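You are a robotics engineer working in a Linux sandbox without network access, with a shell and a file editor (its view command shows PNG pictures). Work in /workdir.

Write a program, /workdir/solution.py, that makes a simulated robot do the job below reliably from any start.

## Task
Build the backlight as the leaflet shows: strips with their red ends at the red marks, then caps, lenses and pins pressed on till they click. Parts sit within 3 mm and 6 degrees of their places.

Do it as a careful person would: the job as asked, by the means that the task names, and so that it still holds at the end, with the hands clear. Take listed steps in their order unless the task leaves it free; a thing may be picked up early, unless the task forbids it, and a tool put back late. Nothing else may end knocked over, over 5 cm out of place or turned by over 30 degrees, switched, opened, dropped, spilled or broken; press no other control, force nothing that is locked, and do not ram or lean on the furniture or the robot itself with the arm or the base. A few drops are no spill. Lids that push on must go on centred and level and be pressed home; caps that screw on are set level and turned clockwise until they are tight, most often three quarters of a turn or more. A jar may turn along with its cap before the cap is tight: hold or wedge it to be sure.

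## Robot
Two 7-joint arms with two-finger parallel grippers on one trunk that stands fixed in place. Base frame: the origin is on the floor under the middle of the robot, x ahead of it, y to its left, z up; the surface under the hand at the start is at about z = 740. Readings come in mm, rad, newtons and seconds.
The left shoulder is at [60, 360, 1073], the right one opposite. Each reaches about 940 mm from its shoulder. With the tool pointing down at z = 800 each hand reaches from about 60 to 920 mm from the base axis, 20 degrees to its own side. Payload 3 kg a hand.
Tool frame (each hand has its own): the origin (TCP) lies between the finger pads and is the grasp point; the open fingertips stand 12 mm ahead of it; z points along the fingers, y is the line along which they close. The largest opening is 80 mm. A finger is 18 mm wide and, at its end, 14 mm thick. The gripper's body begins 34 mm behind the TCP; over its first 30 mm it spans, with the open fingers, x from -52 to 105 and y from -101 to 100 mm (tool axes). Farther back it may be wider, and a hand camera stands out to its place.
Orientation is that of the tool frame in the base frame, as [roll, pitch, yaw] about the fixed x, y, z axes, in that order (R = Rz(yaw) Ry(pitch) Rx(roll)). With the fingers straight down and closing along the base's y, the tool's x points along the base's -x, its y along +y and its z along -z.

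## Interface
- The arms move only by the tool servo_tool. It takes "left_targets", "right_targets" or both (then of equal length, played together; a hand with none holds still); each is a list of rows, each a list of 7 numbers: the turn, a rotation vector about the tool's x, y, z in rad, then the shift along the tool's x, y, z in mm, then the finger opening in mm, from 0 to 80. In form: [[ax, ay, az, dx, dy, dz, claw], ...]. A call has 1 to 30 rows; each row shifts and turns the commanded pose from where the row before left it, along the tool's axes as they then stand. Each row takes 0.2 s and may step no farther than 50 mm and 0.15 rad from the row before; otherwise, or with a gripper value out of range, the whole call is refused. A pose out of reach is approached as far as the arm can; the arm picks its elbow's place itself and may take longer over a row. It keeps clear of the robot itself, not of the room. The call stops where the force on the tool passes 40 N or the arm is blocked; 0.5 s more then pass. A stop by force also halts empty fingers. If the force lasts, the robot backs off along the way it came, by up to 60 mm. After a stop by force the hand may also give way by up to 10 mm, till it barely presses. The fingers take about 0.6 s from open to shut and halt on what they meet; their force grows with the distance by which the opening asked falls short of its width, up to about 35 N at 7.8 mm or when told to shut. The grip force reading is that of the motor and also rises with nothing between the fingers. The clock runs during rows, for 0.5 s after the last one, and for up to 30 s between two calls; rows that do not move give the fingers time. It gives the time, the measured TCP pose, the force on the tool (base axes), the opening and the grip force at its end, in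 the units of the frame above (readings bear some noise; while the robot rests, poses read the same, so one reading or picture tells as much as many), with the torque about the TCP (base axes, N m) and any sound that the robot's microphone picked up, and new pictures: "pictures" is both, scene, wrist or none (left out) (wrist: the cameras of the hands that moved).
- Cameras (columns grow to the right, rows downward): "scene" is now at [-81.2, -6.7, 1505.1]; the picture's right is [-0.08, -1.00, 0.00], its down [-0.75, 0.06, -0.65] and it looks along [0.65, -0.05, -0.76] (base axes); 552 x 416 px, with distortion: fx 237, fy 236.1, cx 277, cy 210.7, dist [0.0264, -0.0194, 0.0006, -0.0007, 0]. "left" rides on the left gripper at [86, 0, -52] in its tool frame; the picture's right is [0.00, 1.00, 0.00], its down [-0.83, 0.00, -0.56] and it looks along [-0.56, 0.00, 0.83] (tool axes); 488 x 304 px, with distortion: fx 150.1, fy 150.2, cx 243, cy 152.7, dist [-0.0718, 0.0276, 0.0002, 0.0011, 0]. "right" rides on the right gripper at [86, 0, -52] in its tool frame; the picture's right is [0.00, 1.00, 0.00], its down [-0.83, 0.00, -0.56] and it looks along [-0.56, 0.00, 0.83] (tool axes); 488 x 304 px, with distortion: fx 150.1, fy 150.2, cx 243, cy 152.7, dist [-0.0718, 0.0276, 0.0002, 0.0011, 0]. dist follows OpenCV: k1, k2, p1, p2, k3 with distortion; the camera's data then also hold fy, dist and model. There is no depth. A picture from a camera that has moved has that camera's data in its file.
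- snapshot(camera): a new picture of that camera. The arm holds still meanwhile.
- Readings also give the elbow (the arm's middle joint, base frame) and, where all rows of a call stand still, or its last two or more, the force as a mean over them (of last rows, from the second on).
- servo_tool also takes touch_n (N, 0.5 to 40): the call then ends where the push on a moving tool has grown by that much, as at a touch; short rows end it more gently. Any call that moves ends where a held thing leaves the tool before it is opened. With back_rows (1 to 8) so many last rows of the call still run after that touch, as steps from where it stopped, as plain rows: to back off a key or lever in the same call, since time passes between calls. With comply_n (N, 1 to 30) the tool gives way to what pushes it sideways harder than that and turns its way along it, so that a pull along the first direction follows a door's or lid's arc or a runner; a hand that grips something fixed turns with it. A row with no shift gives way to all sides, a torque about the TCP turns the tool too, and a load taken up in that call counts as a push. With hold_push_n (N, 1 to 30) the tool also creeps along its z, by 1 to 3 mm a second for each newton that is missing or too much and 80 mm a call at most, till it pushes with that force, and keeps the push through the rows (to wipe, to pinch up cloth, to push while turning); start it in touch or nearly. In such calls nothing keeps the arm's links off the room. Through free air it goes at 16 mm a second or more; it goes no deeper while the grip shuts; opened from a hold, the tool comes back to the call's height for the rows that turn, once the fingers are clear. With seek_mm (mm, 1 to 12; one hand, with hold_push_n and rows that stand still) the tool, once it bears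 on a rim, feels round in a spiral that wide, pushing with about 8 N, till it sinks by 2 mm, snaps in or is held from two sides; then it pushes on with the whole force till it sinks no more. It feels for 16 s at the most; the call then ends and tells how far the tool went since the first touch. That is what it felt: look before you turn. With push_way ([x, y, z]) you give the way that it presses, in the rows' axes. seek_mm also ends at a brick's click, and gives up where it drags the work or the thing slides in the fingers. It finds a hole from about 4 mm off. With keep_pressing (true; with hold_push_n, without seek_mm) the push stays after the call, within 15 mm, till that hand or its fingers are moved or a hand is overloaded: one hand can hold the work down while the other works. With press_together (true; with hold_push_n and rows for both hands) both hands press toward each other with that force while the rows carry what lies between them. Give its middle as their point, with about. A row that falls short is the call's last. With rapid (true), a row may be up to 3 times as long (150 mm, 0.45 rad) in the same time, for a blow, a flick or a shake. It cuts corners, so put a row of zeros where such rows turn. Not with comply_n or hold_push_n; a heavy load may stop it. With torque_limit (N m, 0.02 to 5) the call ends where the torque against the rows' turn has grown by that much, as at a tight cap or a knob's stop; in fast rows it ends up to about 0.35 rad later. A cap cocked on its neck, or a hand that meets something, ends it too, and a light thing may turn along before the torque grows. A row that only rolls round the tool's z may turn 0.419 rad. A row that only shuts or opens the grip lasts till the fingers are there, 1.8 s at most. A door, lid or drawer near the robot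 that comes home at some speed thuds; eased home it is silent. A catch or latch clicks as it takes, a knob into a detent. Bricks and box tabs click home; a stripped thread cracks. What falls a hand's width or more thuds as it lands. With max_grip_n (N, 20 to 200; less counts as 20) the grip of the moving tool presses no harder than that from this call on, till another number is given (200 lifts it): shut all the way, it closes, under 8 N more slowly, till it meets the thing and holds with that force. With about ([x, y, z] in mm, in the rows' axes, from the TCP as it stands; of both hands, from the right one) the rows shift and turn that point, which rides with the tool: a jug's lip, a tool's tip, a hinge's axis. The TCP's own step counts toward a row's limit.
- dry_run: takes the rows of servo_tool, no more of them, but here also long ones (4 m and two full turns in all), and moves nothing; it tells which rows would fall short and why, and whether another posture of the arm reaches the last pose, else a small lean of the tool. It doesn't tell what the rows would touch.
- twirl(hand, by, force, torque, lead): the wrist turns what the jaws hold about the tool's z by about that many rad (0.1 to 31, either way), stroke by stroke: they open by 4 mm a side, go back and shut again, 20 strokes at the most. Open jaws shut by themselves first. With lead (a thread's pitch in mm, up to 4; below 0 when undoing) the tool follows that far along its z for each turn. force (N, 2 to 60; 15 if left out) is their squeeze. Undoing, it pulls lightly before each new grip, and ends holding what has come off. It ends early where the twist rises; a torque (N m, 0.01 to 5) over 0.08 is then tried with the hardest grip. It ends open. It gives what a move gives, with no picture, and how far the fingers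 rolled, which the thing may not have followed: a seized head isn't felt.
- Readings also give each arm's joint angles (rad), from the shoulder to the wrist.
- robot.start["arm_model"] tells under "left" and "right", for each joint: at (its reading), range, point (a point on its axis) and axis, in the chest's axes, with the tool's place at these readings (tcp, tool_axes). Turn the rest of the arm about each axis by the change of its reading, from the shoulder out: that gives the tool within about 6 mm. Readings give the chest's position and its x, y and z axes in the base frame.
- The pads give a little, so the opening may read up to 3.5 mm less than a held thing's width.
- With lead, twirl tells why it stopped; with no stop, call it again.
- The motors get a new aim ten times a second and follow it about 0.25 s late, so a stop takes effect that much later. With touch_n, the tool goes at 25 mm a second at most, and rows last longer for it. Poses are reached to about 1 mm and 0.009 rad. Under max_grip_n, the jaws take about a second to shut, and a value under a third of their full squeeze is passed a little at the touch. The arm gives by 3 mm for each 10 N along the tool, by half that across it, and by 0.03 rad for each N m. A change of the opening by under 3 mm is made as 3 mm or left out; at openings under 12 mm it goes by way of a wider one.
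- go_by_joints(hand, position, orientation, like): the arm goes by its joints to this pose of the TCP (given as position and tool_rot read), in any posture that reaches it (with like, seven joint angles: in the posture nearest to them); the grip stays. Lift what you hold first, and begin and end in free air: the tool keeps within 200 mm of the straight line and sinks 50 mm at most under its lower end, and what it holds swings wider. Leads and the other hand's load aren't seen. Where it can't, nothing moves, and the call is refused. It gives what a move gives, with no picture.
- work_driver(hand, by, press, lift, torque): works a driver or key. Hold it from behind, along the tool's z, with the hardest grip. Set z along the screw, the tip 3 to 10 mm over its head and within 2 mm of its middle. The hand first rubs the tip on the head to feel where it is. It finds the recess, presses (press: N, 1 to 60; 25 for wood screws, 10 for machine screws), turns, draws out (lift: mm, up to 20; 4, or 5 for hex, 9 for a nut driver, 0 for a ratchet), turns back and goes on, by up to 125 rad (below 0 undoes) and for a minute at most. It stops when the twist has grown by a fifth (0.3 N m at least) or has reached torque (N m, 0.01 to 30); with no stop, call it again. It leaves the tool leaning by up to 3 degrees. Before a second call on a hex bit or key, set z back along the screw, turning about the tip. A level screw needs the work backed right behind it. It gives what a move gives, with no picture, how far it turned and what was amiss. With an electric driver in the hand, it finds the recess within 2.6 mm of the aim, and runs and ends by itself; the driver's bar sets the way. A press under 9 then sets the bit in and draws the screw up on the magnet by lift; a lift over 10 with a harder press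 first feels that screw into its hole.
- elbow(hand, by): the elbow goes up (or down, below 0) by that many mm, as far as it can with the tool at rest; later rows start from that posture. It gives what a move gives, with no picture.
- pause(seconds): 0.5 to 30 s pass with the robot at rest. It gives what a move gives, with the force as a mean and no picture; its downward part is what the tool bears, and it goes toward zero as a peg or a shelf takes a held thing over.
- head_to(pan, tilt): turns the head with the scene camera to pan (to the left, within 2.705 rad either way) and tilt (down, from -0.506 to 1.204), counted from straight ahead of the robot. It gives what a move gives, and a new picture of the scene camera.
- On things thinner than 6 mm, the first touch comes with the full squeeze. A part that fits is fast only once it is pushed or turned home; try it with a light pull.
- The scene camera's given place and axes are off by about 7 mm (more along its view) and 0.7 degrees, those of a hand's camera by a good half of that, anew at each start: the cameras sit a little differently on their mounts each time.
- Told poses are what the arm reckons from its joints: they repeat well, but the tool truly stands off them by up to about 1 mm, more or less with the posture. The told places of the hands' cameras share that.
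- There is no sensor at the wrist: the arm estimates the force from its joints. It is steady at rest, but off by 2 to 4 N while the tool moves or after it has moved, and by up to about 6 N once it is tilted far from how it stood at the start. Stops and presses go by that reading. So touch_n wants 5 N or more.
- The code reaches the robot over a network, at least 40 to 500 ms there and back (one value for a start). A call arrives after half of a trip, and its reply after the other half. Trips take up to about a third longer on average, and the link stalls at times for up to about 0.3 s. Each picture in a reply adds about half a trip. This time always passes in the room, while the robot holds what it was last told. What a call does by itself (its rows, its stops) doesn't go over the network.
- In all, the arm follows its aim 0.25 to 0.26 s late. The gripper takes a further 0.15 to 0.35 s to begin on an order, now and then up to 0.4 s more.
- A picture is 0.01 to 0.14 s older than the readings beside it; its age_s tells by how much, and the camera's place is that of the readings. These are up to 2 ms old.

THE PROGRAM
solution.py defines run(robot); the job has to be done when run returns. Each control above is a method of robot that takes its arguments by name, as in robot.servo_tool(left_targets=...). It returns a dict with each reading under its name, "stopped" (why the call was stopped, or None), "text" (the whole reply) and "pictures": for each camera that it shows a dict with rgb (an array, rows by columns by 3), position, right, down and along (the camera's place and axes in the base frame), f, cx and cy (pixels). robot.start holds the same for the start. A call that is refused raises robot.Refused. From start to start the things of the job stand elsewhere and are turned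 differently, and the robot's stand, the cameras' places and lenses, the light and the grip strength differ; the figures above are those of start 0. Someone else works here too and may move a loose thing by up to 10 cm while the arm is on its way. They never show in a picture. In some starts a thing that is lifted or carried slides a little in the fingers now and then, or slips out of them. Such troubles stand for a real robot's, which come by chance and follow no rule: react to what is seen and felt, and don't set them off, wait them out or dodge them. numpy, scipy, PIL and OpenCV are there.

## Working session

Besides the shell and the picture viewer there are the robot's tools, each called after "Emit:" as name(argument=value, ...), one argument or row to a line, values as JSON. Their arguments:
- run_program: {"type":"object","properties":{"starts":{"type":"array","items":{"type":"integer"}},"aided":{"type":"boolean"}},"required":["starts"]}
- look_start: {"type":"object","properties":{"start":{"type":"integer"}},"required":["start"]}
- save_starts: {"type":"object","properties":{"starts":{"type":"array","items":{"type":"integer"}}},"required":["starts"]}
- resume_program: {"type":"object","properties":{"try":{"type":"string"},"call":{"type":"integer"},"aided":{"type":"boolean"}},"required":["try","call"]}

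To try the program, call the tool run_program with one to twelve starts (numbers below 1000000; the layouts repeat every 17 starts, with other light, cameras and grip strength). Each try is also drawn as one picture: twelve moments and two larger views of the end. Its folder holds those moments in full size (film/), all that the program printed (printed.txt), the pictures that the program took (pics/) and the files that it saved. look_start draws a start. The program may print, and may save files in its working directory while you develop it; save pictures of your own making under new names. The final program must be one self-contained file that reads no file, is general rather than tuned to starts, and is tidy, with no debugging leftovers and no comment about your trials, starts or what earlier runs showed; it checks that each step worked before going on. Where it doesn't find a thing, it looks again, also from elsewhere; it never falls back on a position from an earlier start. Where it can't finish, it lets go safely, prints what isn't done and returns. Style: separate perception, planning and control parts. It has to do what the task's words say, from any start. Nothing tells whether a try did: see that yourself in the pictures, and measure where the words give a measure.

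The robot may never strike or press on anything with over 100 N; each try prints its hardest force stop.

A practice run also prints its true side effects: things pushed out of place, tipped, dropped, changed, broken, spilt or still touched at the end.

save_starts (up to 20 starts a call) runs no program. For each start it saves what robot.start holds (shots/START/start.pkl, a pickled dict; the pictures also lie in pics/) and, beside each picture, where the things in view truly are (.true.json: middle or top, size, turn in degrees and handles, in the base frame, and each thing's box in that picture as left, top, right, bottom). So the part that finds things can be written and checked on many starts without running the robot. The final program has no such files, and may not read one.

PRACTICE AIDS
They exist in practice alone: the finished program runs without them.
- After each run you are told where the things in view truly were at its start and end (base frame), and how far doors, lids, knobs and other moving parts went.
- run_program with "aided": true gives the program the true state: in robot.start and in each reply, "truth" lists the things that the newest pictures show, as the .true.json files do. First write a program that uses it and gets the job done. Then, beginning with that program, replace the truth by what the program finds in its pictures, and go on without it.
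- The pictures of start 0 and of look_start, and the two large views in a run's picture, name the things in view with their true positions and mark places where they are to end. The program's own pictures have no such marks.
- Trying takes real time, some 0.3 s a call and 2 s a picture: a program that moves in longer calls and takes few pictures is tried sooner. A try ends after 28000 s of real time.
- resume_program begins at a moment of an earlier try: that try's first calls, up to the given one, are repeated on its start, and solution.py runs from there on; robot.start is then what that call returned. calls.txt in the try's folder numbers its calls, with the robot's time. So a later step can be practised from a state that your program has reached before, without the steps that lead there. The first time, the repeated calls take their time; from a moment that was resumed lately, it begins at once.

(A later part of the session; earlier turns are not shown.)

```bash
cd /workdir && cat src/b3_parts.py src/b4_scene.py src/c1_reach.py src/c2_relief.py
```

```text
# =============================================================================
# Perception: the small parts
# =============================================================================

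@functools.lru_cache
def surface(kind):
    """Dense points on a part, with their normals and albedos."""
    points, normals, albedos = [], [], []
    for (r0, z0, _), (r1, z1, albedo) in zip(kind.profile, kind.profile[1:]):
        length = np.hypot(r1 - r0, z1 - z0)
        for share in np.arange(0.15, length, 0.3) / length:
            radius = r0 + share * (r1 - r0)
            spokes = ring(1, 0, int(radius * 21) + 4)
            points.append(radius * spokes + (z0 + share * (z1 - z0)) * UP)
            normals.append((spokes * (z1 - z0) - (r1 - r0) * UP) / length)
            albedos.append(np.full(len(spokes), albedo))
    return np.vstack(points), np.vstack(normals), np.concatenate(albedos)


@dataclass
class Sighting:
    """A part as matched in one view: the ray to its centre and how well its picture is explained."""
    part: Part
    eye: np.ndarray
    gain: float
    quality: float

    @property
    def ray(self):
        return unit(self.part.centre - self.eye)


class Patch:
    """A small square of a view, redrawn as if the camera faced it, in which parts are matched."""

    GRAIN = 0.5
    STAMP = 42

    def __init__(self, view, part, scope):
        centre, self.eye = part.centre, view.camera.origin
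        ahead = unit(centre - self.eye)
        right = unit(np.cross(view.camera.axes[:, 1], ahead))
        self.frame = Frame(centre, np.stack([right, np.cross(ahead, right), ahead], -1))
        self.distance = np.linalg.norm(centre - self.eye)
        self.blur = 0.8 * self.distance / view.focal[0] / self.GRAIN
        self.scope = round(scope / self.GRAIN)
        steps = np.arange(-self.scope - 2 * self.STAMP, self.scope + 2 * self.STAMP + 1) * self.GRAIN
        points = self.frame(grid(steps, steps))
        rgb = view.colours_at(view.project(points))
        inner = np.s_[self.STAMP:-self.STAMP, self.STAMP:-self.STAMP]
        background = cv2.medianBlur(rgb.clip(0, 255).astype(np.uint8), 2 * self.STAMP + 1)[inner]
        # A cap is told by its hue, so what a shadow could do to the background counts for less.
        shadow = unit(np.median(background, axis=(0, 1)))
        self.metric = np.float32(np.eye(3) - (0.7 if part.kind is CAP else 0) * np.outer(shadow, shadow))
        self.background = background @ self.metric
        self.difference = rgb[inner] @ self.metric - self.background
        self.seen = view.sees(points[inner]).astype(np.float32)

    def draw(self, part):
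        """How a part in the middle of the patch would cover it, and how light it would be."""
        points, normals, albedos = surface(part.kind)
        turn = part.frame.axes
        local = points @ (turn.T @ self.frame.axes)
        cells = np.round(local[:, :2] / (1 + local[:, 2:] / self.distance) / self.GRAIN).astype(int) + self.STAMP
        order = np.argsort(-local[:, 2])
        order = order[((cells >= 0) & (cells <= 2 * self.STAMP)).all(1)[order]]
        cover, light = np.zeros((2, 2 * self.STAMP + 1, 2 * self.STAMP + 1), np.float32)
        shades = albedos * np.interp(normals @ turn[2], (-1, 0, 1), (0.1, part.kind.side_light, 1))
        light[cells[order, 1], cells[order, 0]] = shades[order]
        cover[cells[order, 1], cells[order, 0]] = 1
        return [cv2.GaussianBlur(layer, (0, 0), self.blur) for layer in (cover, light)]

    def match(self, part):
        """Slides a part's picture over the patch to where it explains most of what differs from the background."""
        def slide(image, stamp):
            return cv2.matchTemplate(image * self.seen, stamp, cv2.TM_CCORR)

        cover, light = self.draw(part)
        colour = np.float32(part.kind.colour) @ self.metric
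        agreement = slide(self.difference @ colour, light) + slide(self.background @ colour, light * cover)
        energy = slide(np.float32(colour @ colour), light ** 2) + 1e-3
        hiding = (2 * slide((self.difference * self.background).sum(-1), cover)
                  + slide((self.background ** 2).sum(-1), cover ** 2))
        brightness = (agreement / energy).clip(*part.kind.brightness)
        gains = 2 * brightness * agreement - brightness ** 2 * energy - hiding
        row, column = (index + 1 for index in np.unravel_index(gains[1:-1, 1:-1].argmax(), gains[1:-1, 1:-1].shape))
        shift = [index - self.scope + np.clip((a - c) / min(2 * (a - 2 * b + c), -1e-6), -1, 1)
                 for index, (a, b, c) in ((column, gains[row, column - 1:column + 2]),
                                          (row, gains[row - 1:row + 2, column]))]
        around = cv2.dilate((light > 0.1).astype(np.float32), np.ones((7, 7), np.uint8))
        window = np.s_[row:row + len(cover), column:column + len(cover)]
        total = ((self.difference[window] ** 2).sum(-1) * self.seen[window] * around).sum()
        shown = (self.seen[window] * light).sum() / light.sum()
        centre = self.frame(vec(*shift, 0) * self.GRAIN)
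        return Sighting(replace(part, centre=centre), self.eye, gains[row, column] * self.GRAIN ** 2,
                        gains[row, column] / (total + 1) * (shown > 0.6))


def attitudes(kind):
    """The ways in which a part may rest on a level surface."""
    standing = [(0.0, 0.0)] if kind is PIN else [(0.0, 0.0), (0.0, np.pi)]
    return standing + [(yaw, np.pi / 2) for yaw in np.arange(0, 360, 20) * DEG]


def identify(views, guess, scope):
    """Finds the kind and attitude that best explain what all the views show near a guess.

    Returns a sighting for each view.
    """
    patches = [Patch(view, guess, scope) for view in views]

    def best_of(trials):
        return max(([patch.match(trial) for patch in patches] for trial in trials),
                   key=lambda sightings: sum(sighting.gain for sighting in sightings))

    kinds = [CAP] if guess.kind is CAP else [LENS, PIN]
    best = best_of(Part(kind, guess.centre, *attitude) for kind in kinds for attitude in attitudes(kind))
    if best[0].part.tilt == np.pi / 2:
        for name, step in (("yaw", 6), ("tilt", 15), ("yaw", 3), ("tilt", 5), ("yaw", 1.5)):
            part = best[0].part
            best = best_of(replace(part, **{name: getattr(part, name) + k * step * DEG}) for k in (0, -1, 1, -2, 2))
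    return best


def triangulate(sightings, height, doubt):
    """The point nearest to all the rays, given that it lies about that high."""
    normal, moment = np.outer(UP, UP) / doubt ** 2, UP * height / doubt ** 2
    for sighting in sightings:
        across = np.eye(3) - np.outer(sighting.ray, sighting.ray)
        weight = (250 / np.linalg.norm(sighting.part.centre - sighting.eye)) ** 2
        normal, moment = normal + weight * across, moment + weight * across @ sighting.eye
    return np.linalg.solve(normal, moment)


# =============================================================================
# Perception: what is known to be where
# =============================================================================

class Relief:
    """The height of some things on the table, on a grid of 1 mm."""

    CORNER, SIZE = vec(100, -900), (1100, 1800)

    def __init__(self, table, pieces):
        """Each convex piece counts as high as its highest point."""
        self.heights = np.full(self.SIZE[::-1], table, np.float32)
        self.widened = {}
        for points in sorted(pieces, key=lambda piece: piece[:, 2].max()):
            hull = cv2.convexHull(np.round(points[:, :2] - self.CORNER).astype(np.int32))
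            cv2.fillConvexPoly(self.heights, hull, max(table, float(points[:, 2].max())))

    def under(self, points, room=0):
        """The greatest height within room of each point."""
        if room not in self.widened:
            disc = cv2.getStructuringElement(cv2.MORPH_ELLIPSE if room < 8 else cv2.MORPH_RECT, (2 * room + 1,) * 2)
            self.widened[room] = cv2.dilate(self.heights, disc)
        cells = np.clip(np.round(points[..., :2] - self.CORNER), 0, vec(*self.SIZE) - 1).astype(int)
        return self.widened[room][cells[..., 1], cells[..., 0]]

    def clears(self, points, room, headroom):
        return bool((points[:, 2] - self.under(points, room)).min() >= headroom)


@dataclass(eq=False)
class Seat:
    """A place in the chassis for a strip (kind None) or a part: where its origin belongs."""
    kind: Kind
    point: np.ndarray
    filled: bool = False

    def __str__(self):
        return f"{self.kind.name if self.kind else 'strip'} at ({self.point[0]:.0f}, {self.point[1]:.0f})"


class Scene:
    """The things on the table as last seen, and which seats are filled."""

    def __init__(self):
        self.table = NOMINAL_TABLE
        self.furniture, self.strips, self.parts = {}, [], []
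        self.bare_table = self.table_edge = None
        self.seats = (
            [Seat(None, vec(0, y, LAID_STRIP_HEIGHT)) for y in RIB_ROWS]
            + [Seat(kind, vec(x, y, LAID_STRIP_HEIGHT + kind.half_height))
               for kind, xs in ((CAP, STRIP_HOLES), (LENS, DIODES)) for y in RIB_ROWS for x in xs]
            + [Seat(PIN, vec(x, y, SOCKET_HEIGHT + PIN.half_height)) for x, y in SOCKETS])

    @property
    def chassis(self):
        return self.furniture["chassis"]

    def open_seats(self, kind):
        return [seat for seat in self.seats if seat.kind is kind and not seat.filled]

    def loose(self, kind):
        return self.strips if kind is None else [part for part in self.parts if part.kind is kind]

    def pieces(self, without=None, parts=True):
        things = [(frame, PIECES[name]) for name, frame in self.furniture.items()]
        things += [(self.chassis @ Frame(seat.point), seat.kind.pieces if seat.kind else STRIP_PIECES)
                   for seat in self.seats if seat.filled]
        things += [(strip, STRIP_PIECES) for strip in self.strips if strip is not without]
        things += [(part.frame, part.kind.pieces) for part in self.parts if parts and part is not without]
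        return [frame(piece) for frame, pieces in things for piece in pieces]

    def ground(self):
        """What parts may rest on."""
        return Relief(self.table, self.pieces(parts=False))

    def survey(self, views):
        """Takes stock of everything from views that cover the table."""
        self.furniture.update(find_furniture(views, self.table))
        if "chassis" not in self.furniture:
            return
        laid = [self.chassis(seat.point) for seat in self.seats if seat.kind is None and seat.filled]
        self.strips = [strip for strip in find_strips(views, self.table)
                       if all(apart(strip.origin, place) > 6 for place in laid)]
        overview = Overview(views, self.table)
        green = cv2.medianBlur((overview.votes(is_table) > 0).astype(np.uint8), 7)
        inland = cv2.erode(green, np.ones((21, 21), np.uint8), borderValue=0) > 0
        self.bare_table = overview.points[::10, ::10][inland[::10, ::10]]
        self.table_edge = cv2.convexHull(overview.points[inland][:, :2].astype(np.float32))
        self.parts = self.find_parts(views)

    def on_table(self, point):
        return cv2.pointPolygonTest(self.table_edge, point[:2].tolist(), True) > -30

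    def spots(self, view, ground):
        """Guesses at the blue and the pale parts in one view."""
        leaflet = [self.furniture["leaflet"](piece * (1, 1.1, 1)) for piece in PIECES["leaflet"]
                   if "leaflet" in self.furniture]
        pale = [self.chassis(slab(CHASSIS_HALF, WALL_HEIGHT))] + [
            strip(slab(vec(*STRIP_HALF) + 3, PLUG_HEIGHT)) for strip in self.strips]
        rays = view.rays
        heights = self.table + vec(0.5, 5, 10, 15, 19, 25, 60, 120, 190, 250)
        samples = np.array([view.at_height(rays, height) for height in heights if height < view.camera.origin[2]])
        free = view.sees(samples[0], border=1)
        for kind, test, screens in ((CAP, is_blue, leaflet), (LENS, is_pale, leaflet + pale)):
            screened = (Relief(self.table, screens).under(samples, 2) > samples[..., 2]).any(0)
            for ray, pixels in view.blobs(test, rays, free & ~screened):
                path = view.at_height(ray, self.table + np.arange(40.0, 4, -1)[:, None])
                centre = path[np.argmax(path[:, 2] <= ground.under(path) + 5)]
                area = pixels * (np.linalg.norm(centre - view.camera.origin) / view.focal[0]) ** 2
                if pixels > 3 and 35 < area < 1500 and self.on_table(centre):
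                    yield Part(kind, centre)

    def review(self, view, centre, radius):
        """Brings the loose parts round a point up to date."""
        def covered(part):
            return apart(part.centre, centre) < radius and view.sees(part.centre + ring(12, 0, 6)).all()

        found = self.find_parts([view], covered)
        self.parts = found + [part for part in self.parts if not covered(part)
                              and not any(self.shows_same(view, new, part) for new in found)]

    def find_parts(self, views, wanted=lambda guess: True):
        """The loose parts that the views show, each as told by the view that shows it best."""
        ground = self.ground()
        guesses = [(view, guess) for view in views for guess in self.spots(view, ground) if wanted(guess)]
        guesses.sort(key=lambda pair: np.sum((pair[0].camera.origin - pair[1].centre) ** 2 * (3, 3, 1)))
        known = [Part(seat.kind, self.chassis(seat.point)) for seat in self.seats if seat.kind and seat.filled]
        parts = []
        for view, guess in guesses:
            if not any(self.shows_same(view, guess, other) for other in known + parts):
                sighting, = identify([view], guess, 7)
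                part = self.settle([sighting], ground)
                if sighting.quality > 0.45 and not any(self.shows_same(view, part, other) for other in known + parts):
                    parts.append(part)
        return parts

    @staticmethod
    def shows_same(view, part, other):
        offset = np.cross(other.centre - part.centre, unit(part.centre - view.camera.origin))
        return (part.kind is CAP) == (other.kind is CAP) and np.linalg.norm(offset) < other.kind.radius + 6

    def settle(self, sightings, ground):
        """The part that the sightings show, at the height that suits what it rests on."""
        part = sightings[0].part
        centre = triangulate(sightings, part.centre[2], 5.0)
        supports = np.unique(ground.under(centre + np.vstack([ring(3, 0, 8), ring(0, 0, 1)])))
        height = min(supports + part.clearance, key=lambda z: abs(z - centre[2]))
        crossing = min(a.ray @ b.ray for a in sightings for b in sightings) < np.cos(20 * DEG)
        return replace(part, centre=triangulate(sightings, height, 5.0 if crossing and abs(height - centre[2]) > 3 else 0.6))

    def chassis_features(self, eye, hidden_row=None):
        """The outline of all that is fixed in the chassis by now."""
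        laid = [seat.point for seat in self.seats if seat.kind is None and seat.filled]
        covers = [seat.point for seat in self.seats if seat.kind and seat.filled]
        bare_rows = [y for y in RIB_ROWS if y != hidden_row and all(point[1] != y for point in laid)]
        strip = strip_outline()
        outline = Outline.join([chassis_outline(eye, bare_rows)]
                               + [over_the_wall(replace(strip, points=strip.points + point), eye) for point in laid])
        for point in covers:
            outline = outline.where(np.linalg.norm((outline.points - point)[:, :2], axis=1) > 7)
        return outline

    def track_chassis(self, view, hidden_row=None):
        """Follows the chassis as it creeps; returns its frame as this view shows it, or None if it is gone."""
        frame, fit = fit_level([view], lambda eye: self.chassis_features(eye, hidden_row), self.chassis,
                               (2, 2, 0.7, 0.01), (6, 4, 2, 2))
        if fit.support < 0.5 or fit.count < 15:
            return None
        self.furniture["chassis"] = Frame.level((*frame.origin[:2], self.table), frame.yaw)
        return frame


# =============================================================================
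# Planning
# =============================================================================

class Reach:
    """An arm's kinematics with the elbow up, as far as planning needs them."""

    UPPER_ARM, FOREARM, FOREARM_KINK = 326.6, 392.8, 12.1 * DEG
    WRIST_TO_TCP, WRIST_OFFSET = 207.0, 88.0
    SPAN = (270.0, 711.0)
    ROLL = (-3.45, 1.88)

    def __init__(self, start, side):
        self.mirror = 1 if side == "left" else -1
        self.shoulder = vec(*start["chest position"]) + start["arm_model"][side]["point"][0]

    def outward(self, point):
        return bearing(point - self.shoulder)

    def wound(self, point, yaw):
        """The winding of a yaw that the wrist can have at that point."""
        middle = self.outward(point) + self.mirror * sum(self.ROLL) / 2
        return middle + wrap(yaw - middle)

    def inward(self, pose, radius):
        """The pose pulled in toward the shoulder, to that radius at most."""
        return pose.moved(-max(0.0, apart(pose.position, self.shoulder) - radius) * heading(self.outward(pose.position)))

    def strain(self, pose, slack=0.0):
        """0 for an easy pose, rising toward the arm's limits, and infinite beyond them.

        The limits keep a margin, which a slack of 1 uses up.
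        """
        tool = pose.frame
        flange = tool.origin - self.WRIST_TO_TCP * tool.axis - self.shoulder
        forearm = unit(flange)
        for _ in range(4):
            offset = unit(forearm - (forearm @ tool.axis) * tool.axis)
            wrist = flange - self.WRIST_OFFSET * offset
            span = np.linalg.norm(wrist)
            sag = np.arccos(np.clip((self.FOREARM ** 2 + span ** 2 - self.UPPER_ARM ** 2)
                                    / (2 * self.FOREARM * span), -1, 1))
            pitch = np.arcsin(wrist[2] / span) - sag - self.FOREARM_KINK
            forearm = np.cos(pitch) * heading(bearing(wrist)) + np.sin(pitch) * UP
        bend = np.arccos(forearm @ tool.axis)
        twist = abs(wrap(np.arctan2(offset @ np.cross(UP, heading(bearing(wrist))), offset @ heading(bearing(wrist)))))
        winding = pose.yaw - bearing(wrist)
        roll = self.mirror * (winding + wrap(np.arctan2(-offset @ tool.axes[:, 1], -offset @ tool.axes[:, 0]) - winding))
        if not (self.SPAN[0] - 10 * slack < span < self.SPAN[1] + 7 * slack
                and self.ROLL[0] - 0.15 * slack < roll < self.ROLL[1] + 0.15 * slack
                and bend > (12 - 4 * slack) * DEG and twist < (82 + 6 * slack) * DEG):
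            return np.inf
        return (max(0, span - 670) / 40) ** 2 + max(0, 30 * DEG - bend) / (10 * DEG) + max(0, twist - 1.0) / 0.3


def skin(low, high, spacing):
    """Points on the surface of a box."""
    axes = [np.linspace(a, b, int(np.ceil((b - a) / spacing)) + 1) for a, b in zip(low, high)]
    points = np.stack(np.meshgrid(*axes), -1).reshape(-1, 3)
    return points[((points == low) | (points == high)).any(1)]


@functools.lru_cache
def finger_points(opening):
    return np.vstack([skin(low, high, 2.0 if high[2] > 0 else 4.0) for low, high in finger_boxes(opening)])


BODY_POINTS = np.vstack(
    [skin(*PALM_BOX, 7.0), skin((-52, -22, -70), (-32, 22, -44.5), 6.0)]
    + [np.linspace((x, -23, z), (x, 23, z), 8) for a, b in zip(CAMERA_PROFILE, CAMERA_PROFILE[1:])
       for x, z in np.linspace(a, b, 6)]
    + [ring(62, z, 24) for z in range(-100, -300, -20)])


def crowding(relief, pose, opening, width=None):
    """0 where the gripper has plenty of room, more where it has less, infinite where it would touch.

    With width, the fingers must also be free to shut that far.
    """
    tool = pose.frame
    if relief.clears(tool(BODY_POINTS), 7, 2.0) and (
            width is None or relief.clears(tool(finger_points(width + 2)), 0, 0.4)):
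        fingers = tool(finger_points(opening))
        for penalty, room in ((0.0, 5), (1.0, 3), (2.5, 2), (5.0, 1)):
            if relief.clears(fingers, room, 0.4):
                return penalty
    return np.inf


def cheapest(candidates, further_cost):
    """The best of some (cost, item) pairs, where further_cost(item) is slow and never negative."""
    best = (np.inf, None)
    for cost, item in sorted(candidates, key=lambda pair: pair[0]):
        if cost >= best[0]:
            break
        best = min(best, (cost + further_cost(item), item), key=lambda pair: pair[0])
    return best
```

```bash
cd /workdir && cat src/c3_planner.py src/d_arm.py dev/harness.py dev/mk.sh
```

```text
@dataclass
class Transfer:
    """One pick and one put.

    grip is the thing's origin in the tool's frame.  The put is at a seat, or
    else at a place on the table or in a hole of the holder.
    """
    side: str
    pick: Pose
    opening: float
    grip: np.ndarray
    put_lean: float
    put_tilt: float = 0.0
    put: Pose = None
    seat: Seat = None
    place: np.ndarray = None


class Planner:
    """Chooses poses and routes that the arms can reach and that touch nothing."""

    YAWS = np.arange(0, 360, 15) * DEG
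    LEAN_RANGE = (-50 * DEG, 35 * DEG)
    LEAN_OVER_HOLDER = 41 * DEG
    TRAVEL_HEIGHT = 46.0
    DETOUR_COST = 5.0

    def __init__(self, scene, arms, without=None):
        self.scene, self.arms = scene, arms
        self.relief = Relief(scene.table, scene.pieces(without))

    def _turn_cost(self, side, yaw):
        return 0.2 * abs(yaw - self.arms[side].pose.yaw)

    def _pose(self, side, grip, target, yaw, lean):
        return Pose.placing(grip, target, self.arms[side].reach.wound(target, yaw), lean)

    def _effort(self, side, pose, opening, width=None):
        strain = self.arms[side].reach.strain(pose)
        trespass = max(0.0, -self.arms[side].reach.mirror * pose.position[1] - 250) / 25
        return strain + trespass + crowding(self.relief, pose, opening, width) if np.isfinite(strain) else strain

    def route(self, side, goal, load=np.zeros((0, 3))):
        """A safe way from where an arm stands to the goal, with load's points in its hand, or None."""
        arm = self.arms[side]
        points = np.vstack([BODY_POINTS, finger_points(round(arm.opening))[::3], load])

        def lifted(pose):
            return pose.raised(max(0.0, self.scene.table + self.TRAVEL_HEIGHT - pose.frame(points)[:, 2].min()))

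        def safe(way):
            steps = [step for a, b in zip(way, way[1:]) for step in a.steps_to(b, 15, 0.1)]
            return all(arm.reach.strain(step, 1) < np.inf and self.relief.clears(step.frame(points), 6, 1.5)
                       for step in steps)

        ends = [lifted(arm.pose), lifted(goal)]
        for radius, leaning, rise in itertools.product((900, 640, 540, 450), (1, 0), (0, 70)):
            first, last = (arm.reach.inward(end, radius).raised(rise) for end in ends)
            vias = [first, replace(first, lean=leaning * first.lean), replace(last, lean=leaning * last.lean), last]
            way = [ends[0], *vias, ends[1]]
            if safe(way):
                return way + [goal]
        return None

    def look(self, side, target, distance, slant=0.0, yaws=YAWS):
        """The cost and the pose of a clear view of a point, from about that distance and angle off the vertical."""
        def further_cost(choice):
            yaw, slant_taken, aside, length = choice
            ray = heading(yaw) * np.sin(slant_taken) - UP * np.cos(slant_taken)
            if not self.relief.clears(target - np.arange(22, length, 3)[:, None] * ray, 3, 0):
                return np.inf
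            pose = self._pose(side, CAMERA, target - length * ray, yaw, slant_taken + aside - CAMERA_TILT)
            return self._effort(side, pose.raised(-12), 40)

        candidates = [(self._turn_cost(side, self.arms[side].reach.wound(target, yaw)) + abs(off) / 8
                       + abs(aside - 12) / 20 + further * 4, (yaw, slant + off * DEG, aside * DEG, distance * (1 + further)))
                      for yaw in yaws for off in (0, -12, 12, 24, 36) for aside in (0, 12, 24)
                      for further in (0, 0.2, 0.5)]
        cost, choice = cheapest(candidates, further_cost)
        if choice is None:
            return cost, None
        yaw, slant, aside, length = choice
        eye = target - length * (heading(yaw) * np.sin(slant) - UP * np.cos(slant))
        return cost, self._pose(side, CAMERA, eye, yaw, slant + aside - CAMERA_TILT)

    def bench(self, near, room=45):
        """Free places on the table, each with a cost for its distance."""
        places = self.scene.bare_table * (1, 1, 0) + self.scene.table * UP
        places = places[self.relief.under(places, room) < self.scene.table + 1]
        return [(apart(place, near) / 120, place) for place in places]

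    def probe(self, side):
        """A pose in which the shut fingertips would just touch a free place on the table."""
        reach = self.arms[side].reach
        poses = [(cost, Pose(place + FINGER_TIP * UP, reach.outward(place)))
                 for cost, place in self.bench(self.scene.chassis.origin, 60)]
        return cheapest(poses, lambda pose: self._effort(side, pose.raised(1), 0))[1]

    def strip_transfer(self, strip):
        """The best way to lay a strip on one of the bare ribs, or None."""
        def poses(side, seat, offset, flip, lean):
            hold = Pose(vec(offset, 0, STRIP_GRIP_HEIGHT), flip, lean).frame
            ends = [frame @ hold for frame in (strip, self.scene.chassis @ Frame(seat.point))]
            return [Pose.near(end, self.arms[side].reach.wound(end.origin, frame.yaw + flip))
                    for end, frame in zip(ends, (strip, self.scene.chassis))]

        def further_cost(choice):
            pick, put = poses(*choice)
            return (self._effort(choice[0], pick, 34, 20) + 1.5 * self._effort(choice[0], put, 27, 20)
                    + 0.2 * abs(put.yaw - pick.yaw))

        seats = self.scene.open_seats(None)
        farthest = max(seats, key=lambda seat: apart(self.scene.chassis(seat.point), strip.origin))
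        candidates = [(abs(offset) / 30 + abs(lean) / 8 + 0.5 * (seat is not farthest), (side, seat, offset, flip, lean * DEG))
                      for side in self.arms for seat in seats for offset in (0, -18, 18, -64, 64)
                      for flip in (0, np.pi) for lean in (0, -10, 10, -20, 20)]
        _, choice = cheapest(candidates, further_cost)
        if choice is None:
            return None
        pick, put = poses(*choice)
        return Transfer(choice[0], pick, 34, pick.frame.inverse()(strip.origin), put.lean, put=put, seat=choice[1])

    def part_transfer(self, part, holes=()):
        """The best way to bring a part to a seat, or else one step nearer to that, or None."""
        cost, transfer = self._transfer(part, holes, True)
        if cost > self.DETOUR_COST:
            detour_cost, detour = self._transfer(part, holes, False)
            if detour_cost + self.DETOUR_COST < cost:
                return detour
        return transfer

    def _handlings(self, part, advance):
        """The cost, yaw, pick lean, put lean and final tilt of each way of handling a part.

        To advance is to seat an upright part, to stand up a lying one and to lay down an inverted one.
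        """
        if part.upright or part.inverted:
            starts = [(yaw, sign * np.pi * part.inverted) for yaw in self.YAWS for sign in (1, -1)[:1 + part.inverted]]
        else:
            starts = [(part.yaw, part.tilt), (part.yaw + np.pi, -part.tilt)]
        low, high = self.LEAN_RANGE
        for yaw, tilt in starts:
            if part.upright or not advance:
                yield from ((abs(lean) / 8, yaw, lean * DEG, lean * DEG, tilt) for lean in (0, -10, 10, -20, 20, -30, 30))
                continue
            turn = tilt / 2 if part.inverted else tilt
            for lean in np.linspace(low, high, 18):
                put_lean = np.clip(lean + turn, low, self.LEAN_OVER_HOLDER if part.kind is PIN else high)
                short = abs(lean + turn - put_lean) / DEG
                if short < (6 if part.kind is PIN else 11):
                    yield short / 4 + abs(lean + put_lean) / (30 * DEG), yaw, lean, put_lean, tilt - (put_lean - lean)

    @staticmethod
    def _grips(part, lean, put_lean, put_tilt, seating):
        """The cost of each point of the pads at which the part's centre may be held."""
        def tip_height(grip, at_lean):
            return Pose(np.zeros(3), 0, at_lean).frame(FINGER_CORNERS - grip)[:, 2].min()

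        axis = Pose(np.zeros(3), 0, put_lean).frame.axes.T @ vec(np.sin(put_tilt), 0, np.cos(put_tilt))
        line = np.arange(*part.kind.drum, 0.2)[:, None] * axis
        put_clearance = replace(part, tilt=abs(put_tilt)).clearance
        for x, z in itertools.product((0, -1.5, 1.5, -3, 3, -5, 5), np.arange(6, 15, 0.5)):
            grip = vec(x, 0, z)
            contact = 0.2 * (abs(grip + line - (0, 0, 3)) < FINGER_HALF_WIDTH - 0.3).all(1).sum()
            room = part.clearance + tip_height(grip, lean)
            drop = max(0.0, 0.5 - put_clearance - tip_height(grip, put_lean))
            if contact > 2.4 and room > (1.3 if seating else 0.45) and drop < 5:
                yield (0.6 * max(0, 6 - contact) + 0.1 * abs(x) + 0.1 * abs(room - 3) + 0.6 * max(0, 1.5 - room)
                       + 0.4 * drop), grip

    def _transfer(self, part, holes, advance):
        seating = advance and part.upright
        width = 2 * part.kind.radius
        grips = functools.lru_cache(lambda *angles: sorted(self._grips(part, *angles, seating), key=lambda g: g[0])[:12])
        seat_for = functools.lru_cache(lambda side, lean, *grip: self.seat(side, part.kind, vec(*grip), lean))
        candidates = []
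        for side, (cost, yaw, lean, put_lean, put_tilt) in itertools.product(self.arms, self._handlings(part, advance)):
            rough = self._pose(side, vec(0, 0, 10), part.centre, yaw, lean)
            if np.isfinite(self.arms[side].reach.strain(rough, 1)):
                candidates += [(cost + grip_cost + gap_cost + self._turn_cost(side, rough.yaw),
                                (side, yaw, lean, width + 2 * gap, grip, put_lean, put_tilt))
                               for grip_cost, grip in grips(lean, put_lean, put_tilt)
                               for gap_cost, gap in ((0, 6), (1, 4), (3, 2.5))]

        def build(side, yaw, lean, opening, grip, put_lean, put_tilt):
            return Transfer(side, self._pose(side, grip, part.centre, yaw, lean), opening, grip, put_lean, put_tilt)

        def further_cost(choice):
            transfer = build(*choice)
            effort = self._effort(transfer.side, transfer.pick, transfer.opening, width)
            if seating and np.isfinite(effort):
                effort += seat_for(transfer.side, transfer.put_lean, *transfer.grip)[0]
            return effort

        cost, choice = cheapest(candidates, further_cost)
        if choice is None:
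            return cost, None
        transfer = build(*choice)
        if seating:
            transfer.seat, transfer.put = seat_for(transfer.side, transfer.put_lean, *transfer.grip)[1]
            return cost, transfer
        cost += self.choose_place(transfer, part, holes)
        return cost, transfer if transfer.put else None

    def seat(self, side, kind, grip, lean):
        """The cost of the best open seat for a part held like that, and that seat with the tool's pose."""
        chassis = self.scene.chassis
        candidates = []
        for seat, yaw in itertools.product(self.scene.open_seats(kind), self.YAWS):
            pose = self._pose(side, grip, chassis(seat.point), yaw, lean)
            poor_view = (abs(chassis.inverse()(pose.frame(CAMERA))[:2]) - (90, 50)).clip(0).sum() / 60
            candidates.append((poor_view + self._turn_cost(side, pose.yaw), (seat, pose)))
        return cheapest(candidates, lambda pair: 1.5 * self._effort(side, pair[1], 2 * kind.radius + 8))

    def choose_place(self, transfer, part, holes):
        """Gives a transfer the place from which the part is best taken on; returns its cost."""
        put = replace(part, tilt=abs(transfer.put_tilt))
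        width = 2 * part.kind.radius
        tips = Pose(np.zeros(3), 0, transfer.put_lean).frame(FINGER_CORNERS - transfer.grip)[:, 2].min()
        height = max(put.clearance, 0.5 - tips)
        places = [(0.0, hole) for hole in holes] if part.kind is PIN and put.upright else self.bench(part.centre)
        seat_costs = {side: self.seat(side, part.kind, vec(0, 0, 8), 0.0)[0] if put.upright else 0.0 for side in self.arms}

        def next_effort(side, place, yaw, lean):
            return self._effort(side, self._pose(side, vec(0, 0, 12), place + 7.5 * UP, yaw, lean), width + 12)

        @functools.lru_cache(None)
        def next_cost(index, yaw):
            low, high = self.LEAN_RANGE
            if put.upright or put.inverted:
                ways = [(turn, 0.0 if put.upright else low) for turn in self.YAWS[::4]]
            else:
                ways = [(yaw, low), (yaw + np.pi, high)]
            return min(seat_costs[side] + (side != transfer.side) + next_effort(side, places[index][1], *way)
                       for side in self.arms for way in ways)

        def pose_at(index, yaw):
            return self._pose(transfer.side, transfer.grip, places[index][1] + height * UP, yaw, transfer.put_lean)

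        def further_cost(choice):
            index, yaw = choice
            effort = self._effort(transfer.side, pose_at(index, yaw), width + 12)
            top_toward = 0.0 if put.upright or put.inverted else yaw + np.pi * (transfer.put_tilt < 0)
            return effort + next_cost(index, top_toward) if np.isfinite(effort) else effort

        cost, choice = cheapest([(cost + 0.1 * abs(wrap(yaw - transfer.pick.yaw)), (index, yaw))
                                 for index, (cost, _) in enumerate(places) for yaw in self.YAWS], further_cost)
        if choice:
            transfer.place, transfer.put = places[choice[0]][1], pose_at(*choice)
        return cost


# =============================================================================
# Control
# =============================================================================

class Setback(Exception):
    """A step did not work; the job takes stock and tries again."""


class Arm:
    """One arm: turns routes of poses into rows and keeps its latest readings."""

    LONGEST_ROW = 47.0
    WIDEST_TURN = 0.14
    SETTLING_ROWS = 3

    def __init__(self, robot, side):
        self.robot, self.side = robot, side
        self.optics, self.reach = Optics(), Reach(robot.start, side)
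        self.reading = robot.start
        self.claw = min(self.opening, 80.0)
        self._start_afresh()

    @property
    def tool(self):
        turn = Rotation.from_euler("xyz", self.reading[f"{self.side}_tool_rot"])
        return Frame(self.reading[f"{self.side}_position"], turn.as_matrix())

    @property
    def opening(self):
        return float(self.reading[f"{self.side}_opening"])

    @property
    def push(self):
        """How hard the tool presses down."""
        return float(self.reading[f"{self.side}_contact_force"][2])

    @property
    def clicked(self):
        return any(sound in self.reading["text"].partition("heard")[2] for sound in ("snap", "click"))

    def _start_afresh(self):
        """After a stop, the next rows start from where the tool stands."""
        self.aim = self.tool
        roll = self.reach.mirror * self.reading[f"{self.side}_joint angles"][6]
        self.pose = Pose.near(self.aim, self.reach.outward(self.aim.origin) + roll)

    def move(self, *route, claw=None, pace=LONGEST_ROW, rest=0, pictures=None, **options):
        """Follows the route and then rests for some rows; returns why it stopped, or None."""
        self.claw = self.claw if claw is None else float(np.clip(claw, 0, 80))
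        steps, here = [], self.pose
        for goal in route:
            if not np.allclose([*goal.position, goal.yaw, goal.lean], [*here.position, here.yaw, here.lean], atol=1e-4):
                steps += here.steps_to(goal, pace, self.WIDEST_TURN)
                here = goal
        steps += [None] * max(rest, not steps)
        for first in range(0, len(steps), 30):
            rows = []
            for pose in steps[first:first + 30]:
                row = Frame() if pose is None else self.aim.inverse() @ pose.frame
                rows.append([*Rotation.from_matrix(row.axes).as_rotvec().tolist(), *row.origin.tolist(), self.claw])
                if pose is not None:
                    self.aim, self.pose = pose.frame, pose
            if pictures and first + 30 >= len(steps):
                options["pictures"] = pictures
            self.reading = self.robot.servo_tool(**{f"{self.side}_targets": rows}, **options)
            stopped = self.reading["stopped"] or ("out of reach" if "out of reach" in self.reading["text"] else None)
            if stopped or "hold_push_n" in options:
                self._start_afresh()
                return stopped
        return None

    def travel(self, route, **options):
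        """Follows a route through free air and makes sure that the tool has arrived."""
        for _ in range(3):
            stopped = self.move(*route, rest=self.SETTLING_ROWS, **options)
            if stopped:
                raise Setback(f"the {self.side} arm stopped on its way: {stopped}")
            miss = self.aim.inverse() @ self.tool
            if np.linalg.norm(miss.origin) < 2.5 and Rotation.from_matrix(miss.axes).magnitude() < 0.025:
                return
            self.move(rest=self.SETTLING_ROWS)
            self._start_afresh()
            route = route[-1:]
        raise Setback(f"the {self.side} arm did not arrive")

    def look(self, route, **options):
        """Follows a route and returns the hand camera's view from its end."""
        self.travel(route, pictures="wrist", **options)
        pictures = self.reading["pictures"]
        if self.side not in pictures:
            pictures = self.robot.snapshot(camera=self.side)["pictures"]
        return View(pictures[self.side], self.optics, self.tool, self.opening)

    def lower(self, goal, beyond=0.0, tolerance=2.5):
        """Goes down to the goal, or that far beyond it, unless it touches first.

        The way is corrected by what the tool now stands off its aim, and ends
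        in a straight descent.  Returns how far above the goal the tool ends.
        """
        stands = Pose.near(self.tool, self.pose.yaw)
        aim = Pose(goal.position + self.pose.position - stands.position,
                   goal.yaw + self.pose.yaw - stands.yaw, goal.lean + self.pose.lean - stands.lean)
        above = aim.raised(0.7 * max(0.0, self.pose.position[2] - aim.position[2]))
        stopped = self.move(above, aim.raised(-beyond), pace=4, rest=1, touch_n=6)
        if stopped and self.tool.origin[2] > goal.position[2] + tolerance and self.push < 4.5:
            self.move(self.pose.raised(self.tool.origin[2] * 0 + aim.position[2] - beyond - self.pose.position[2]),
                      pace=3, rest=1, touch_n=7)
        return self.tool.origin[2] - goal.position[2]

    def grip(self, width):
        self.move(claw=0, rest=2)
        return self.holds(width)

    def holds(self, width):
        return width - 4.0 < self.opening < width + 1.0

    def release(self, opening):
        self.move(claw=opening, rest=1)

    def press(self, travel):
        """From a touch, presses ever harder until something clicks; returns whether it did."""
        touch = self.pose
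        clicked = False
        for force in (20, 29, 36):
            depth = max(0.0, force - self.push) * self.GIVE
            stopped = self.move(self.pose.raised(-depth), pace=2.5, rest=1)
            clicked = self.clicked
            if clicked or stopped:
                break
        self.move(touch.raised(min(0.0, self.tool.origin[2] - touch.position[2]) + 0.3), pace=5, rest=1)
        return clicked or self.clicked

    GIVE = 0.29


# ---- development harness (not part of the final program) ----
import pickle as _pickle, traceback as _tb, time as _time, os as _os
np.set_printoptions(precision=2, suppress=True, linewidth=170)
import sys as _sys, types as _types
def _expose():
    m=_types.ModuleType('solmod'); _sys.modules['solmod']=m
    for k,v in list(globals().items()):
        if isinstance(v,type) and v.__module__ in (__name__,'solmod') or isinstance(v,_types.FunctionType) and v.__module__==__name__:
            v.__module__='solmod'; setattr(m,k,v)
class Recorder:
    def __init__(s, robot, verbose=True):
        s._r=robot; s.start={'arm_model':_pickle.load(open('/workdir/shots/0/start.pkl','rb'))['arm_model'],**robot.start}; s.Refused=robot.Refused; s.log=[]; s.n=0; s.verbose=verbose; s.truth=robot.start.get('truth'); s.t0=_time.time(); s.last=robot.start
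        s._keep('start',{},robot.start)
    def _keep(s,name,k,r):
        q={a:b for a,b in r.items() if a!='pictures'}
        q['pictures']={c:{**p,'rgb':cv2.imencode('.png',np.asarray(p['rgb']))[1].tobytes()} for c,p in (r.get('pictures') or {}).items()}
        s.log.append((name,k,q))
    def __getattr__(s,name):
        f=getattr(s._r,name)
        def call(**k):
            r=f(**k); s.n+=1; s._keep(name,k,r)
            if r.get('truth'): s.truth=r['truth']
            if 'clock' in r: s.last=r
            extra=[l for l in r['text'].split('\n') if l and not l.startswith(('left_','right_','chest','head','clock','picture','left joints allow','right joints allow'))]
            if s.verbose or extra or r['stopped']:
                hs=[h for h in ('left','right') if h+'_targets' in k or k.get('hand')==h]
                o={a:b for a,b in k.items() if not a.endswith('_targets')}
                print(f'  [{s.n}]',r.get('clock'),name if name!='servo_tool' else '',*[f"{h[0].upper()}{len(k.get(h+'_targets',[]))} {r[h+'_position']} F{r[h+'_contact_force']} op{r[h+'_opening']}/{r[h+'_grasp_force']}" for h in hs if h+'_position' in r],o or '',' | '.join(extra).replace('the force on the tool changed by as much as was asked; the commanded pose now lies on the row\'s line, as far along as the tool got','TOUCH'))
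            return r
        return call
    def save(s):
        _pickle.dump(s.log,open('log.pkl','wb'))
        print('wall',round(_time.time()-s.t0),'calls',s.n)
def run(robot):
    _expose(); rec=Recorder(robot)
    try: experiment(rec)
    except Exception: print(_tb.format_exc())
    finally: rec.save()
#!/bin/bash
# mk.sh [experiment files...] : builds solution.py with the harness
cd /workdir; cat src/*.py dev/harness.py "$@" > solution.py; python3 -m py_compile solution.py && echo built
```

```bash
cd /workdir && cat dev/lib.py dev/lay.py dev/plans.py dev/t5.py dev/t3.py dev/close.py; ls runs; ls shots | head -30
```

```text
import glob,pickle,json,sys,time
_src=''.join(open(f).read() for f in sorted(glob.glob('/workdir/src/*.py')))
open('/tmp/_all.py','w').write(_src)
sys.path.insert(0,'/tmp')
from _all import *
import _all; sys.modules['solmod']=_all
np.set_printoptions(precision=2, suppress=True, linewidth=170)
def mkview(r,h,optics): return View(r['pictures'][h],optics,Frame(r[h+'_position'],Rotation.from_euler('xyz',r[h+'_tool_rot']).as_matrix()),r[h+'_opening'])
def truth(s):
    things={}
    for c in ('scene','left','right'):
        for t in json.load(open(f'/workdir/shots/{s}/pics/000_{c}.true.json'))['things']: things[(t['name'],tuple(t['centre']))]=t
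    return list(things.values())
def draw(view,items,k=3,crop=None):
    im=cv2.resize(view.rgb.clip(0,255).astype(np.uint8),None,fx=k,fy=k,interpolation=cv2.INTER_CUBIC)
    for j,(frame,of) in enumerate(items):
        o=of(frame.inverse()(view.camera.origin)); P=frame(o.points)
        if not len(P): continue
        vis,found,n,off=view.find_edges(P,o,frame.axes,2); px=view.project(P)
        for p,a,b,d in zip(px,vis,found,off):
            if a: cv2.circle(im,tuple(((p+.5)*k*16).astype(int).tolist()),16,(0,255,0) if b and abs(d)<.7 else (255,0,255),-1,cv2.LINE_AA,4)
    if crop is not None:
        c=view.project(crop[0]); r=crop[1]
        im=cv2.getRectSubPix(im,(int(2*r*k),int(2*r*k)),tuple(((c+.5)*k).tolist()))
    return im
def sheet(ims,cols,path='/workdir/v/a.png'):
    H=max(i.shape[0] for i in ims);W=max(i.shape[1] for i in ims)
    ims=[cv2.copyMakeBorder(i,0,H-i.shape[0],0,W-i.shape[1],0) for i in ims]
    while len(ims)%cols: ims.append(ims[0]*0)
    cv2.imwrite(path,np.vstack([np.hstack(ims[i:i+cols]) for i in range(0,len(ims),cols)])[...,::-1])
def loadlog(run):
    L=pickle.load(open(glob.glob(f'/workdir/runs/{run}*/log.pkl')[0],'rb'))
    for n,k,q in L:
        for p in q['pictures'].values():
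            if isinstance(p['rgb'],bytes): p['rgb']=cv2.imdecode(np.frombuffer(p['rgb'],np.uint8),1)
    return L

def views(L,optics):
    out={}; last=None
    for i,(n,k,q) in enumerate(L):
        if 'clock' in q: last=q
        for h in ('left','right'):
            if h in q['pictures']: out[i,h]=mkview({**last,'pictures':q['pictures']},h,optics[h])
    return out
from scipy.optimize import least_squares
def dims(V,model,par,sig={},reaches=(3,2,1.5,1.5)):
    """model(p,view)->[(frame,outline)] with a point count that is stable under small changes"""
    names=list(par); x=np.array([par[n] for n in names],float); x0=x.copy(); S=np.array([sig.get(n,3.) for n in names])
    for reach in reaches:
        J=[];M=[];G=[]
        for v in V:
            items=model(dict(zip(names,x)),v); alts=[model(dict(zip(names,x+1e-4*e)),v) for e in np.eye(len(x))]
            for j,(f,o) in enumerate(items):
                if not len(o.points) or any(len(a[j][1].points)!=len(o.points) for a in alts): continue
                P=f(o.points); vis,found,n,off=v.find_edges(P,o,f.axes,reach); b=v.project(P)
                J.append(np.array([((v.project(a[j][0](a[j][1].points))-b)*n).sum(1)*1e4 for a in alts]).T[found]); M.append(off[found])
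        J=np.vstack(J);M=np.concatenate(M); d=np.zeros(len(x))
        for sc in (1.5,.8,.4,.4):
            w=1/(1+((M-J@d)/sc)**2)/.25; H=(J.T*w)@J+np.diag(1/S**2); d=np.linalg.solve(H,(J.T*w)@M-(x-x0)/S**2)
        x=x+d
    sd=np.sqrt(np.diag(np.linalg.inv(H)))
    print(' '.join(f'{n}={a:.2f}±{b:.2f}' for n,a,b in zip(names,x,sd)),'n',len(M),'med',np.median(abs(M-J@d)).round(2))
    return dict(zip(names,x))
import sys; sys.path.insert(0,'/workdir/dev')
from plans import *
def things_of(s):
    try:
        run=glob.glob(f'/workdir/runs/01[01]_start{s}')[0]
        cal,things=pickle.load(open(run+'/cal.pkl','rb'))
    except Exception as e:
        T={}
        for r in glob.glob(f'/workdir/runs/0[01][0-9]_start{s}/log.pkl'):
            if int(r.split('/')[-2][:3]) not in (11,8): continue
            for n,k,q in pickle.load(open(r,'rb'))[:14]:
                for t in q.get('truth') or []: T.setdefault((t['name'],round(t['centre'][0]/6),round(t['centre'][1]/6)),t)
        for t in truth(s): T.setdefault((t['name'],round(t['centre'][0]/6),round(t['centre'][1]/6)),t)
        things=list(T.values())
    out=[]
    for t in things:
        if not any(o['name']==t['name'] and apart(o['centre'],t['centre'])<5 for o in out): out.append(t)
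    return out
if __name__=='__main__':
    ims=[]
    for s in range(17):
        T=things_of(s)
        im=np.full((440,640,3),(60,110,90),np.uint8)
        P=lambda p:(int(320-p[1]*.45),int(440-(p[0]-180)*.5))
        for t in sorted(T,key=lambda t:-t['size'][0]):
            f=Frame.level(t['centre'],t['yaw']*DEG); sx,sy=vec(*t['size'][:2])/2
            n=t['name']
            col={'cap':(0,0,255),'lens':(255,255,255),'pin':(255,255,0),'strip':(255,200,200),'chassis':(180,180,180),'holder':(20,20,20),'leaflet':(230,230,200)}.get(n.split()[-1],(150,100,50))
            if n.split()[-1] in('cap','lens') and t['tilt']>5: col=(255,0,0) if t['tilt']>150 else (255,0,255)
            cv2.fillConvexPoly(im,np.array([P(f((a*sx,b*sy,0))) for a,b in((1,1),(1,-1),(-1,-1),(-1,1))]),col)
            if n.split()[-1] in('strip','chassis'): cv2.circle(im,P(f((-sx+8,0,0))),3,(255,0,0),-1)
        cnt={k:sum(t['name'].split()[-1]==k for t in T) for k in('strip','cap','lens','pin')}
        cv2.putText(im,f'{s} {list(cnt.values())}',(5,430),0,.7,(255,255,255),2)
        ims.append(im)
    sheet(ims[:9],3,'/workdir/v/l1.png'); sheet(ims[9:],3,'/workdir/v/l2.png')
import sys; sys.path.insert(0,'/workdir/dev')
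from lib import *
def data(s):
    run=[r for r in glob.glob(f'/workdir/runs/01[01]_start{s}') ][0]
    L=loadlog(run.split('/')[-1]+'/../'+run.split('/')[-1]) if 0 else None
    L=pickle.load(open(run+'/log.pkl','rb'))
    for n,k,q in L:
        for p in q['pictures'].values(): p['rgb']=cv2.imdecode(np.frombuffer(p['rgb'],np.uint8),1)
    cal,things=pickle.load(open(run+'/cal.pkl','rb'))
    return L,cal,things,views(L,{h:cal[h][0] for h in cal})
if __name__=='__main__':
    ims=[]
    for s in map(int,sys.argv[1:]):
        L,cal,things,V=data(s)
        ims+=[V[k].rgb.astype(np.uint8)[::-1,::-1][:,50:-50] for k in ((1,'left'),(2,'left'),(3,'right'),(4,'right'))]
    sheet(ims,4)
import sys; sys.path.insert(0,'/workdir/dev')
from t3 import *
for s in map(int,sys.argv[1:]) if sys.argv[1:] else STARTS:
    V,T=setup(s); t0=time.time()
    S=[V[1,'left'],V[2,'left'],V[3,'right'],V[4,'right'],V[5,'left']]
    sc=Scene(); sc.survey(S); T=[t for t in T if t['name'].split()[-1] in KIND]; o=[]; used=set()
    for p in sc.parts:
        i=min(range(len(T)),key=lambda i:apart(T[i]['centre'],p.centre)); t=T[i]; d=np.linalg.norm(t['centre']-p.centre)
        if d>9: o.append(f'FALSE {p.kind.name} {p.centre.round()} d{d:.0f}'); continue
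        used.add(i)
        if p.kind.name!=t['name'].split()[-1] or abs(p.tilt/DEG-t['tilt'])>35 or d>5: o.append(f"[{t['name'].split()[-1]} {t['tilt']} as {p.kind.name} {p.tilt/DEG:.0f} d{d:.0f}]")
    print(s,len(sc.parts),*o,'MISSED',[(t['name'],t['centre']) for i,t in enumerate(T) if i not in used],len(sc.bare_table),round(time.time()-t0,1),flush=True)
import sys; sys.path.insert(0,'/workdir/dev')
from plans import *
from lay import things_of
from close import STARTS
KIND={'cap':CAP,'lens':LENS,'pin':PIN}
def setup(s):
    L,cal,things,V=data(s); O=pickle.load(open(f'/tmp/opt{s}.pkl','rb')); return views(L,O),things_of(s)
def pic(view,part,k=2):
    p=Patch(view,part.centre,0); c,l=p.draw(part); im=p.difference+p.background
    m=p.background*(1-c[...,None])+l[...,None]*vec(*part.kind.colour)*(160 if part.kind is CAP else 210)
    return cv2.resize(np.hstack([im,m]).clip(0,255).astype(np.uint8),None,fx=k,fy=k)
if __name__=='__main__':
  ims=[]; rng=np.random.default_rng(0); n=0; errs=[]; t0=time.time()
  for s in STARTS:
    V,T=setup(s)
    for t in T:
        kind=KIND.get(t['name'].split()[-1])
        if not kind: continue
        c=vec(*t['centre'])
        cand=[(-unit(v.camera.origin-c)[2]+np.linalg.norm(v.camera.origin-c)/300,k) for k,v in V.items() if v.sees(c+ring(14,0,8),8).all() and np.linalg.norm(v.camera.origin-c)<230]
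        if not cand: continue
        v=V[min(cand)[1]]; ang=np.arccos(unit(v.camera.origin-c)[2])/DEG
        if ang>50: continue
        g=identify(v,c+rng.normal(0,2,3)*[1,1,0],[CAP] if kind is CAP else [LENS,PIN],8); n+=1
        if 0.1<g.part.tilt<3: g=refine_attitude([v],g.part)[0]
        p=g.part; e=v.at_height(g.ray,c[2])-c
        bad=p.kind is not kind or abs(p.tilt/DEG-t['tilt'])>12 or (30<t['tilt']<150 and abs(wrap(p.yaw-t['yaw']*DEG))>8*DEG and kind is PIN) or g.quality<.7
        if kind is not PIN and t['tilt']<5: errs.append(e[:2])
        if bad or 10<t['tilt']<170 and kind is not PIN:
            print('BAD' if bad else '   ',s,kind.name,c,'t',t['tilt'],'y',t['yaw'],'->',p.kind.name,round(p.tilt/DEG),round(wrap(p.yaw)/DEG),'q',round(g.quality,2),'ang',round(ang),round(np.linalg.norm(v.camera.origin-c)),e[:2])
            ims.append(cv2.putText(pic(v,p),f'{s} {kind.name}',(2,14),0,.5,(255,255,0)))
  print(n,np.std(errs,0),np.abs(errs).max(0),time.time()-t0); sheet(ims,5)
import sys; sys.path.insert(0,'/workdir/dev')
from plans import *
from lay import things_of
STARTS=[0,1,2,4,5,6,7,8,9,10,12,13,14,15,16]
def closeups(kinds,maxd=175):
    out=[]
    for s in STARTS:
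        L,cal,things,V=data(s); T=things_of(s)
        for t in T:
            if t['name'].split()[-1] not in kinds: continue
            c=vec(*t['centre'])
            cand=[(np.linalg.norm(v.camera.origin-c),k) for k,v in V.items() if v.sees(c+ring(14,0,8),8).all()]
            if cand and min(cand)[0]<maxd: out.append((s,t,V[min(cand)[1]]))
    return out
def crop(s,t,v,k=5,r=18):
    c=v.project(vec(*t['centre']))
    im=cv2.resize((v.rgb*v.optics.gain).clip(0,255).astype(np.uint8),None,fx=k,fy=k,interpolation=cv2.INTER_CUBIC)
    im=cv2.getRectSubPix(im,(2*r*k,2*r*k),tuple(((c+.5)*k).tolist()))
    cv2.putText(im,f"{s} t{t['tilt']:.0f} z{t['centre'][2]:.0f} {t['foot_top_z'][1]-t['foot_top_z'][0]:.0f}",(2,14),0,.5,(255,255,0),1)
    return im
if __name__=='__main__':
    C=closeups(('cap','lens'),150)
    C.sort(key=lambda q:(q[1]['name'],-q[1]['tilt']))
    odd=[q for q in C if q[1]['tilt']>5]
    up=[q for q in C if q[1]['tilt']<=5]
    sheet([crop(*q) for q in odd+up[:10]+up[-14:]],9)
    for s,t,v in odd: print(s,t)
002_start4
003_start1
004_start0
005_start3
006_start3
007_start3
008_start3
009_start3
010_start1
010_start14
010_start16
010_start2
011_start0
011_start10
011_start11
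011_start12
011_start13
011_start15
011_start4
011_start5
011_start6
011_start7
011_start8
011_start9
0
1
10
11
12
13
14
15
16
2
3
4
5
6
7
8
9
```

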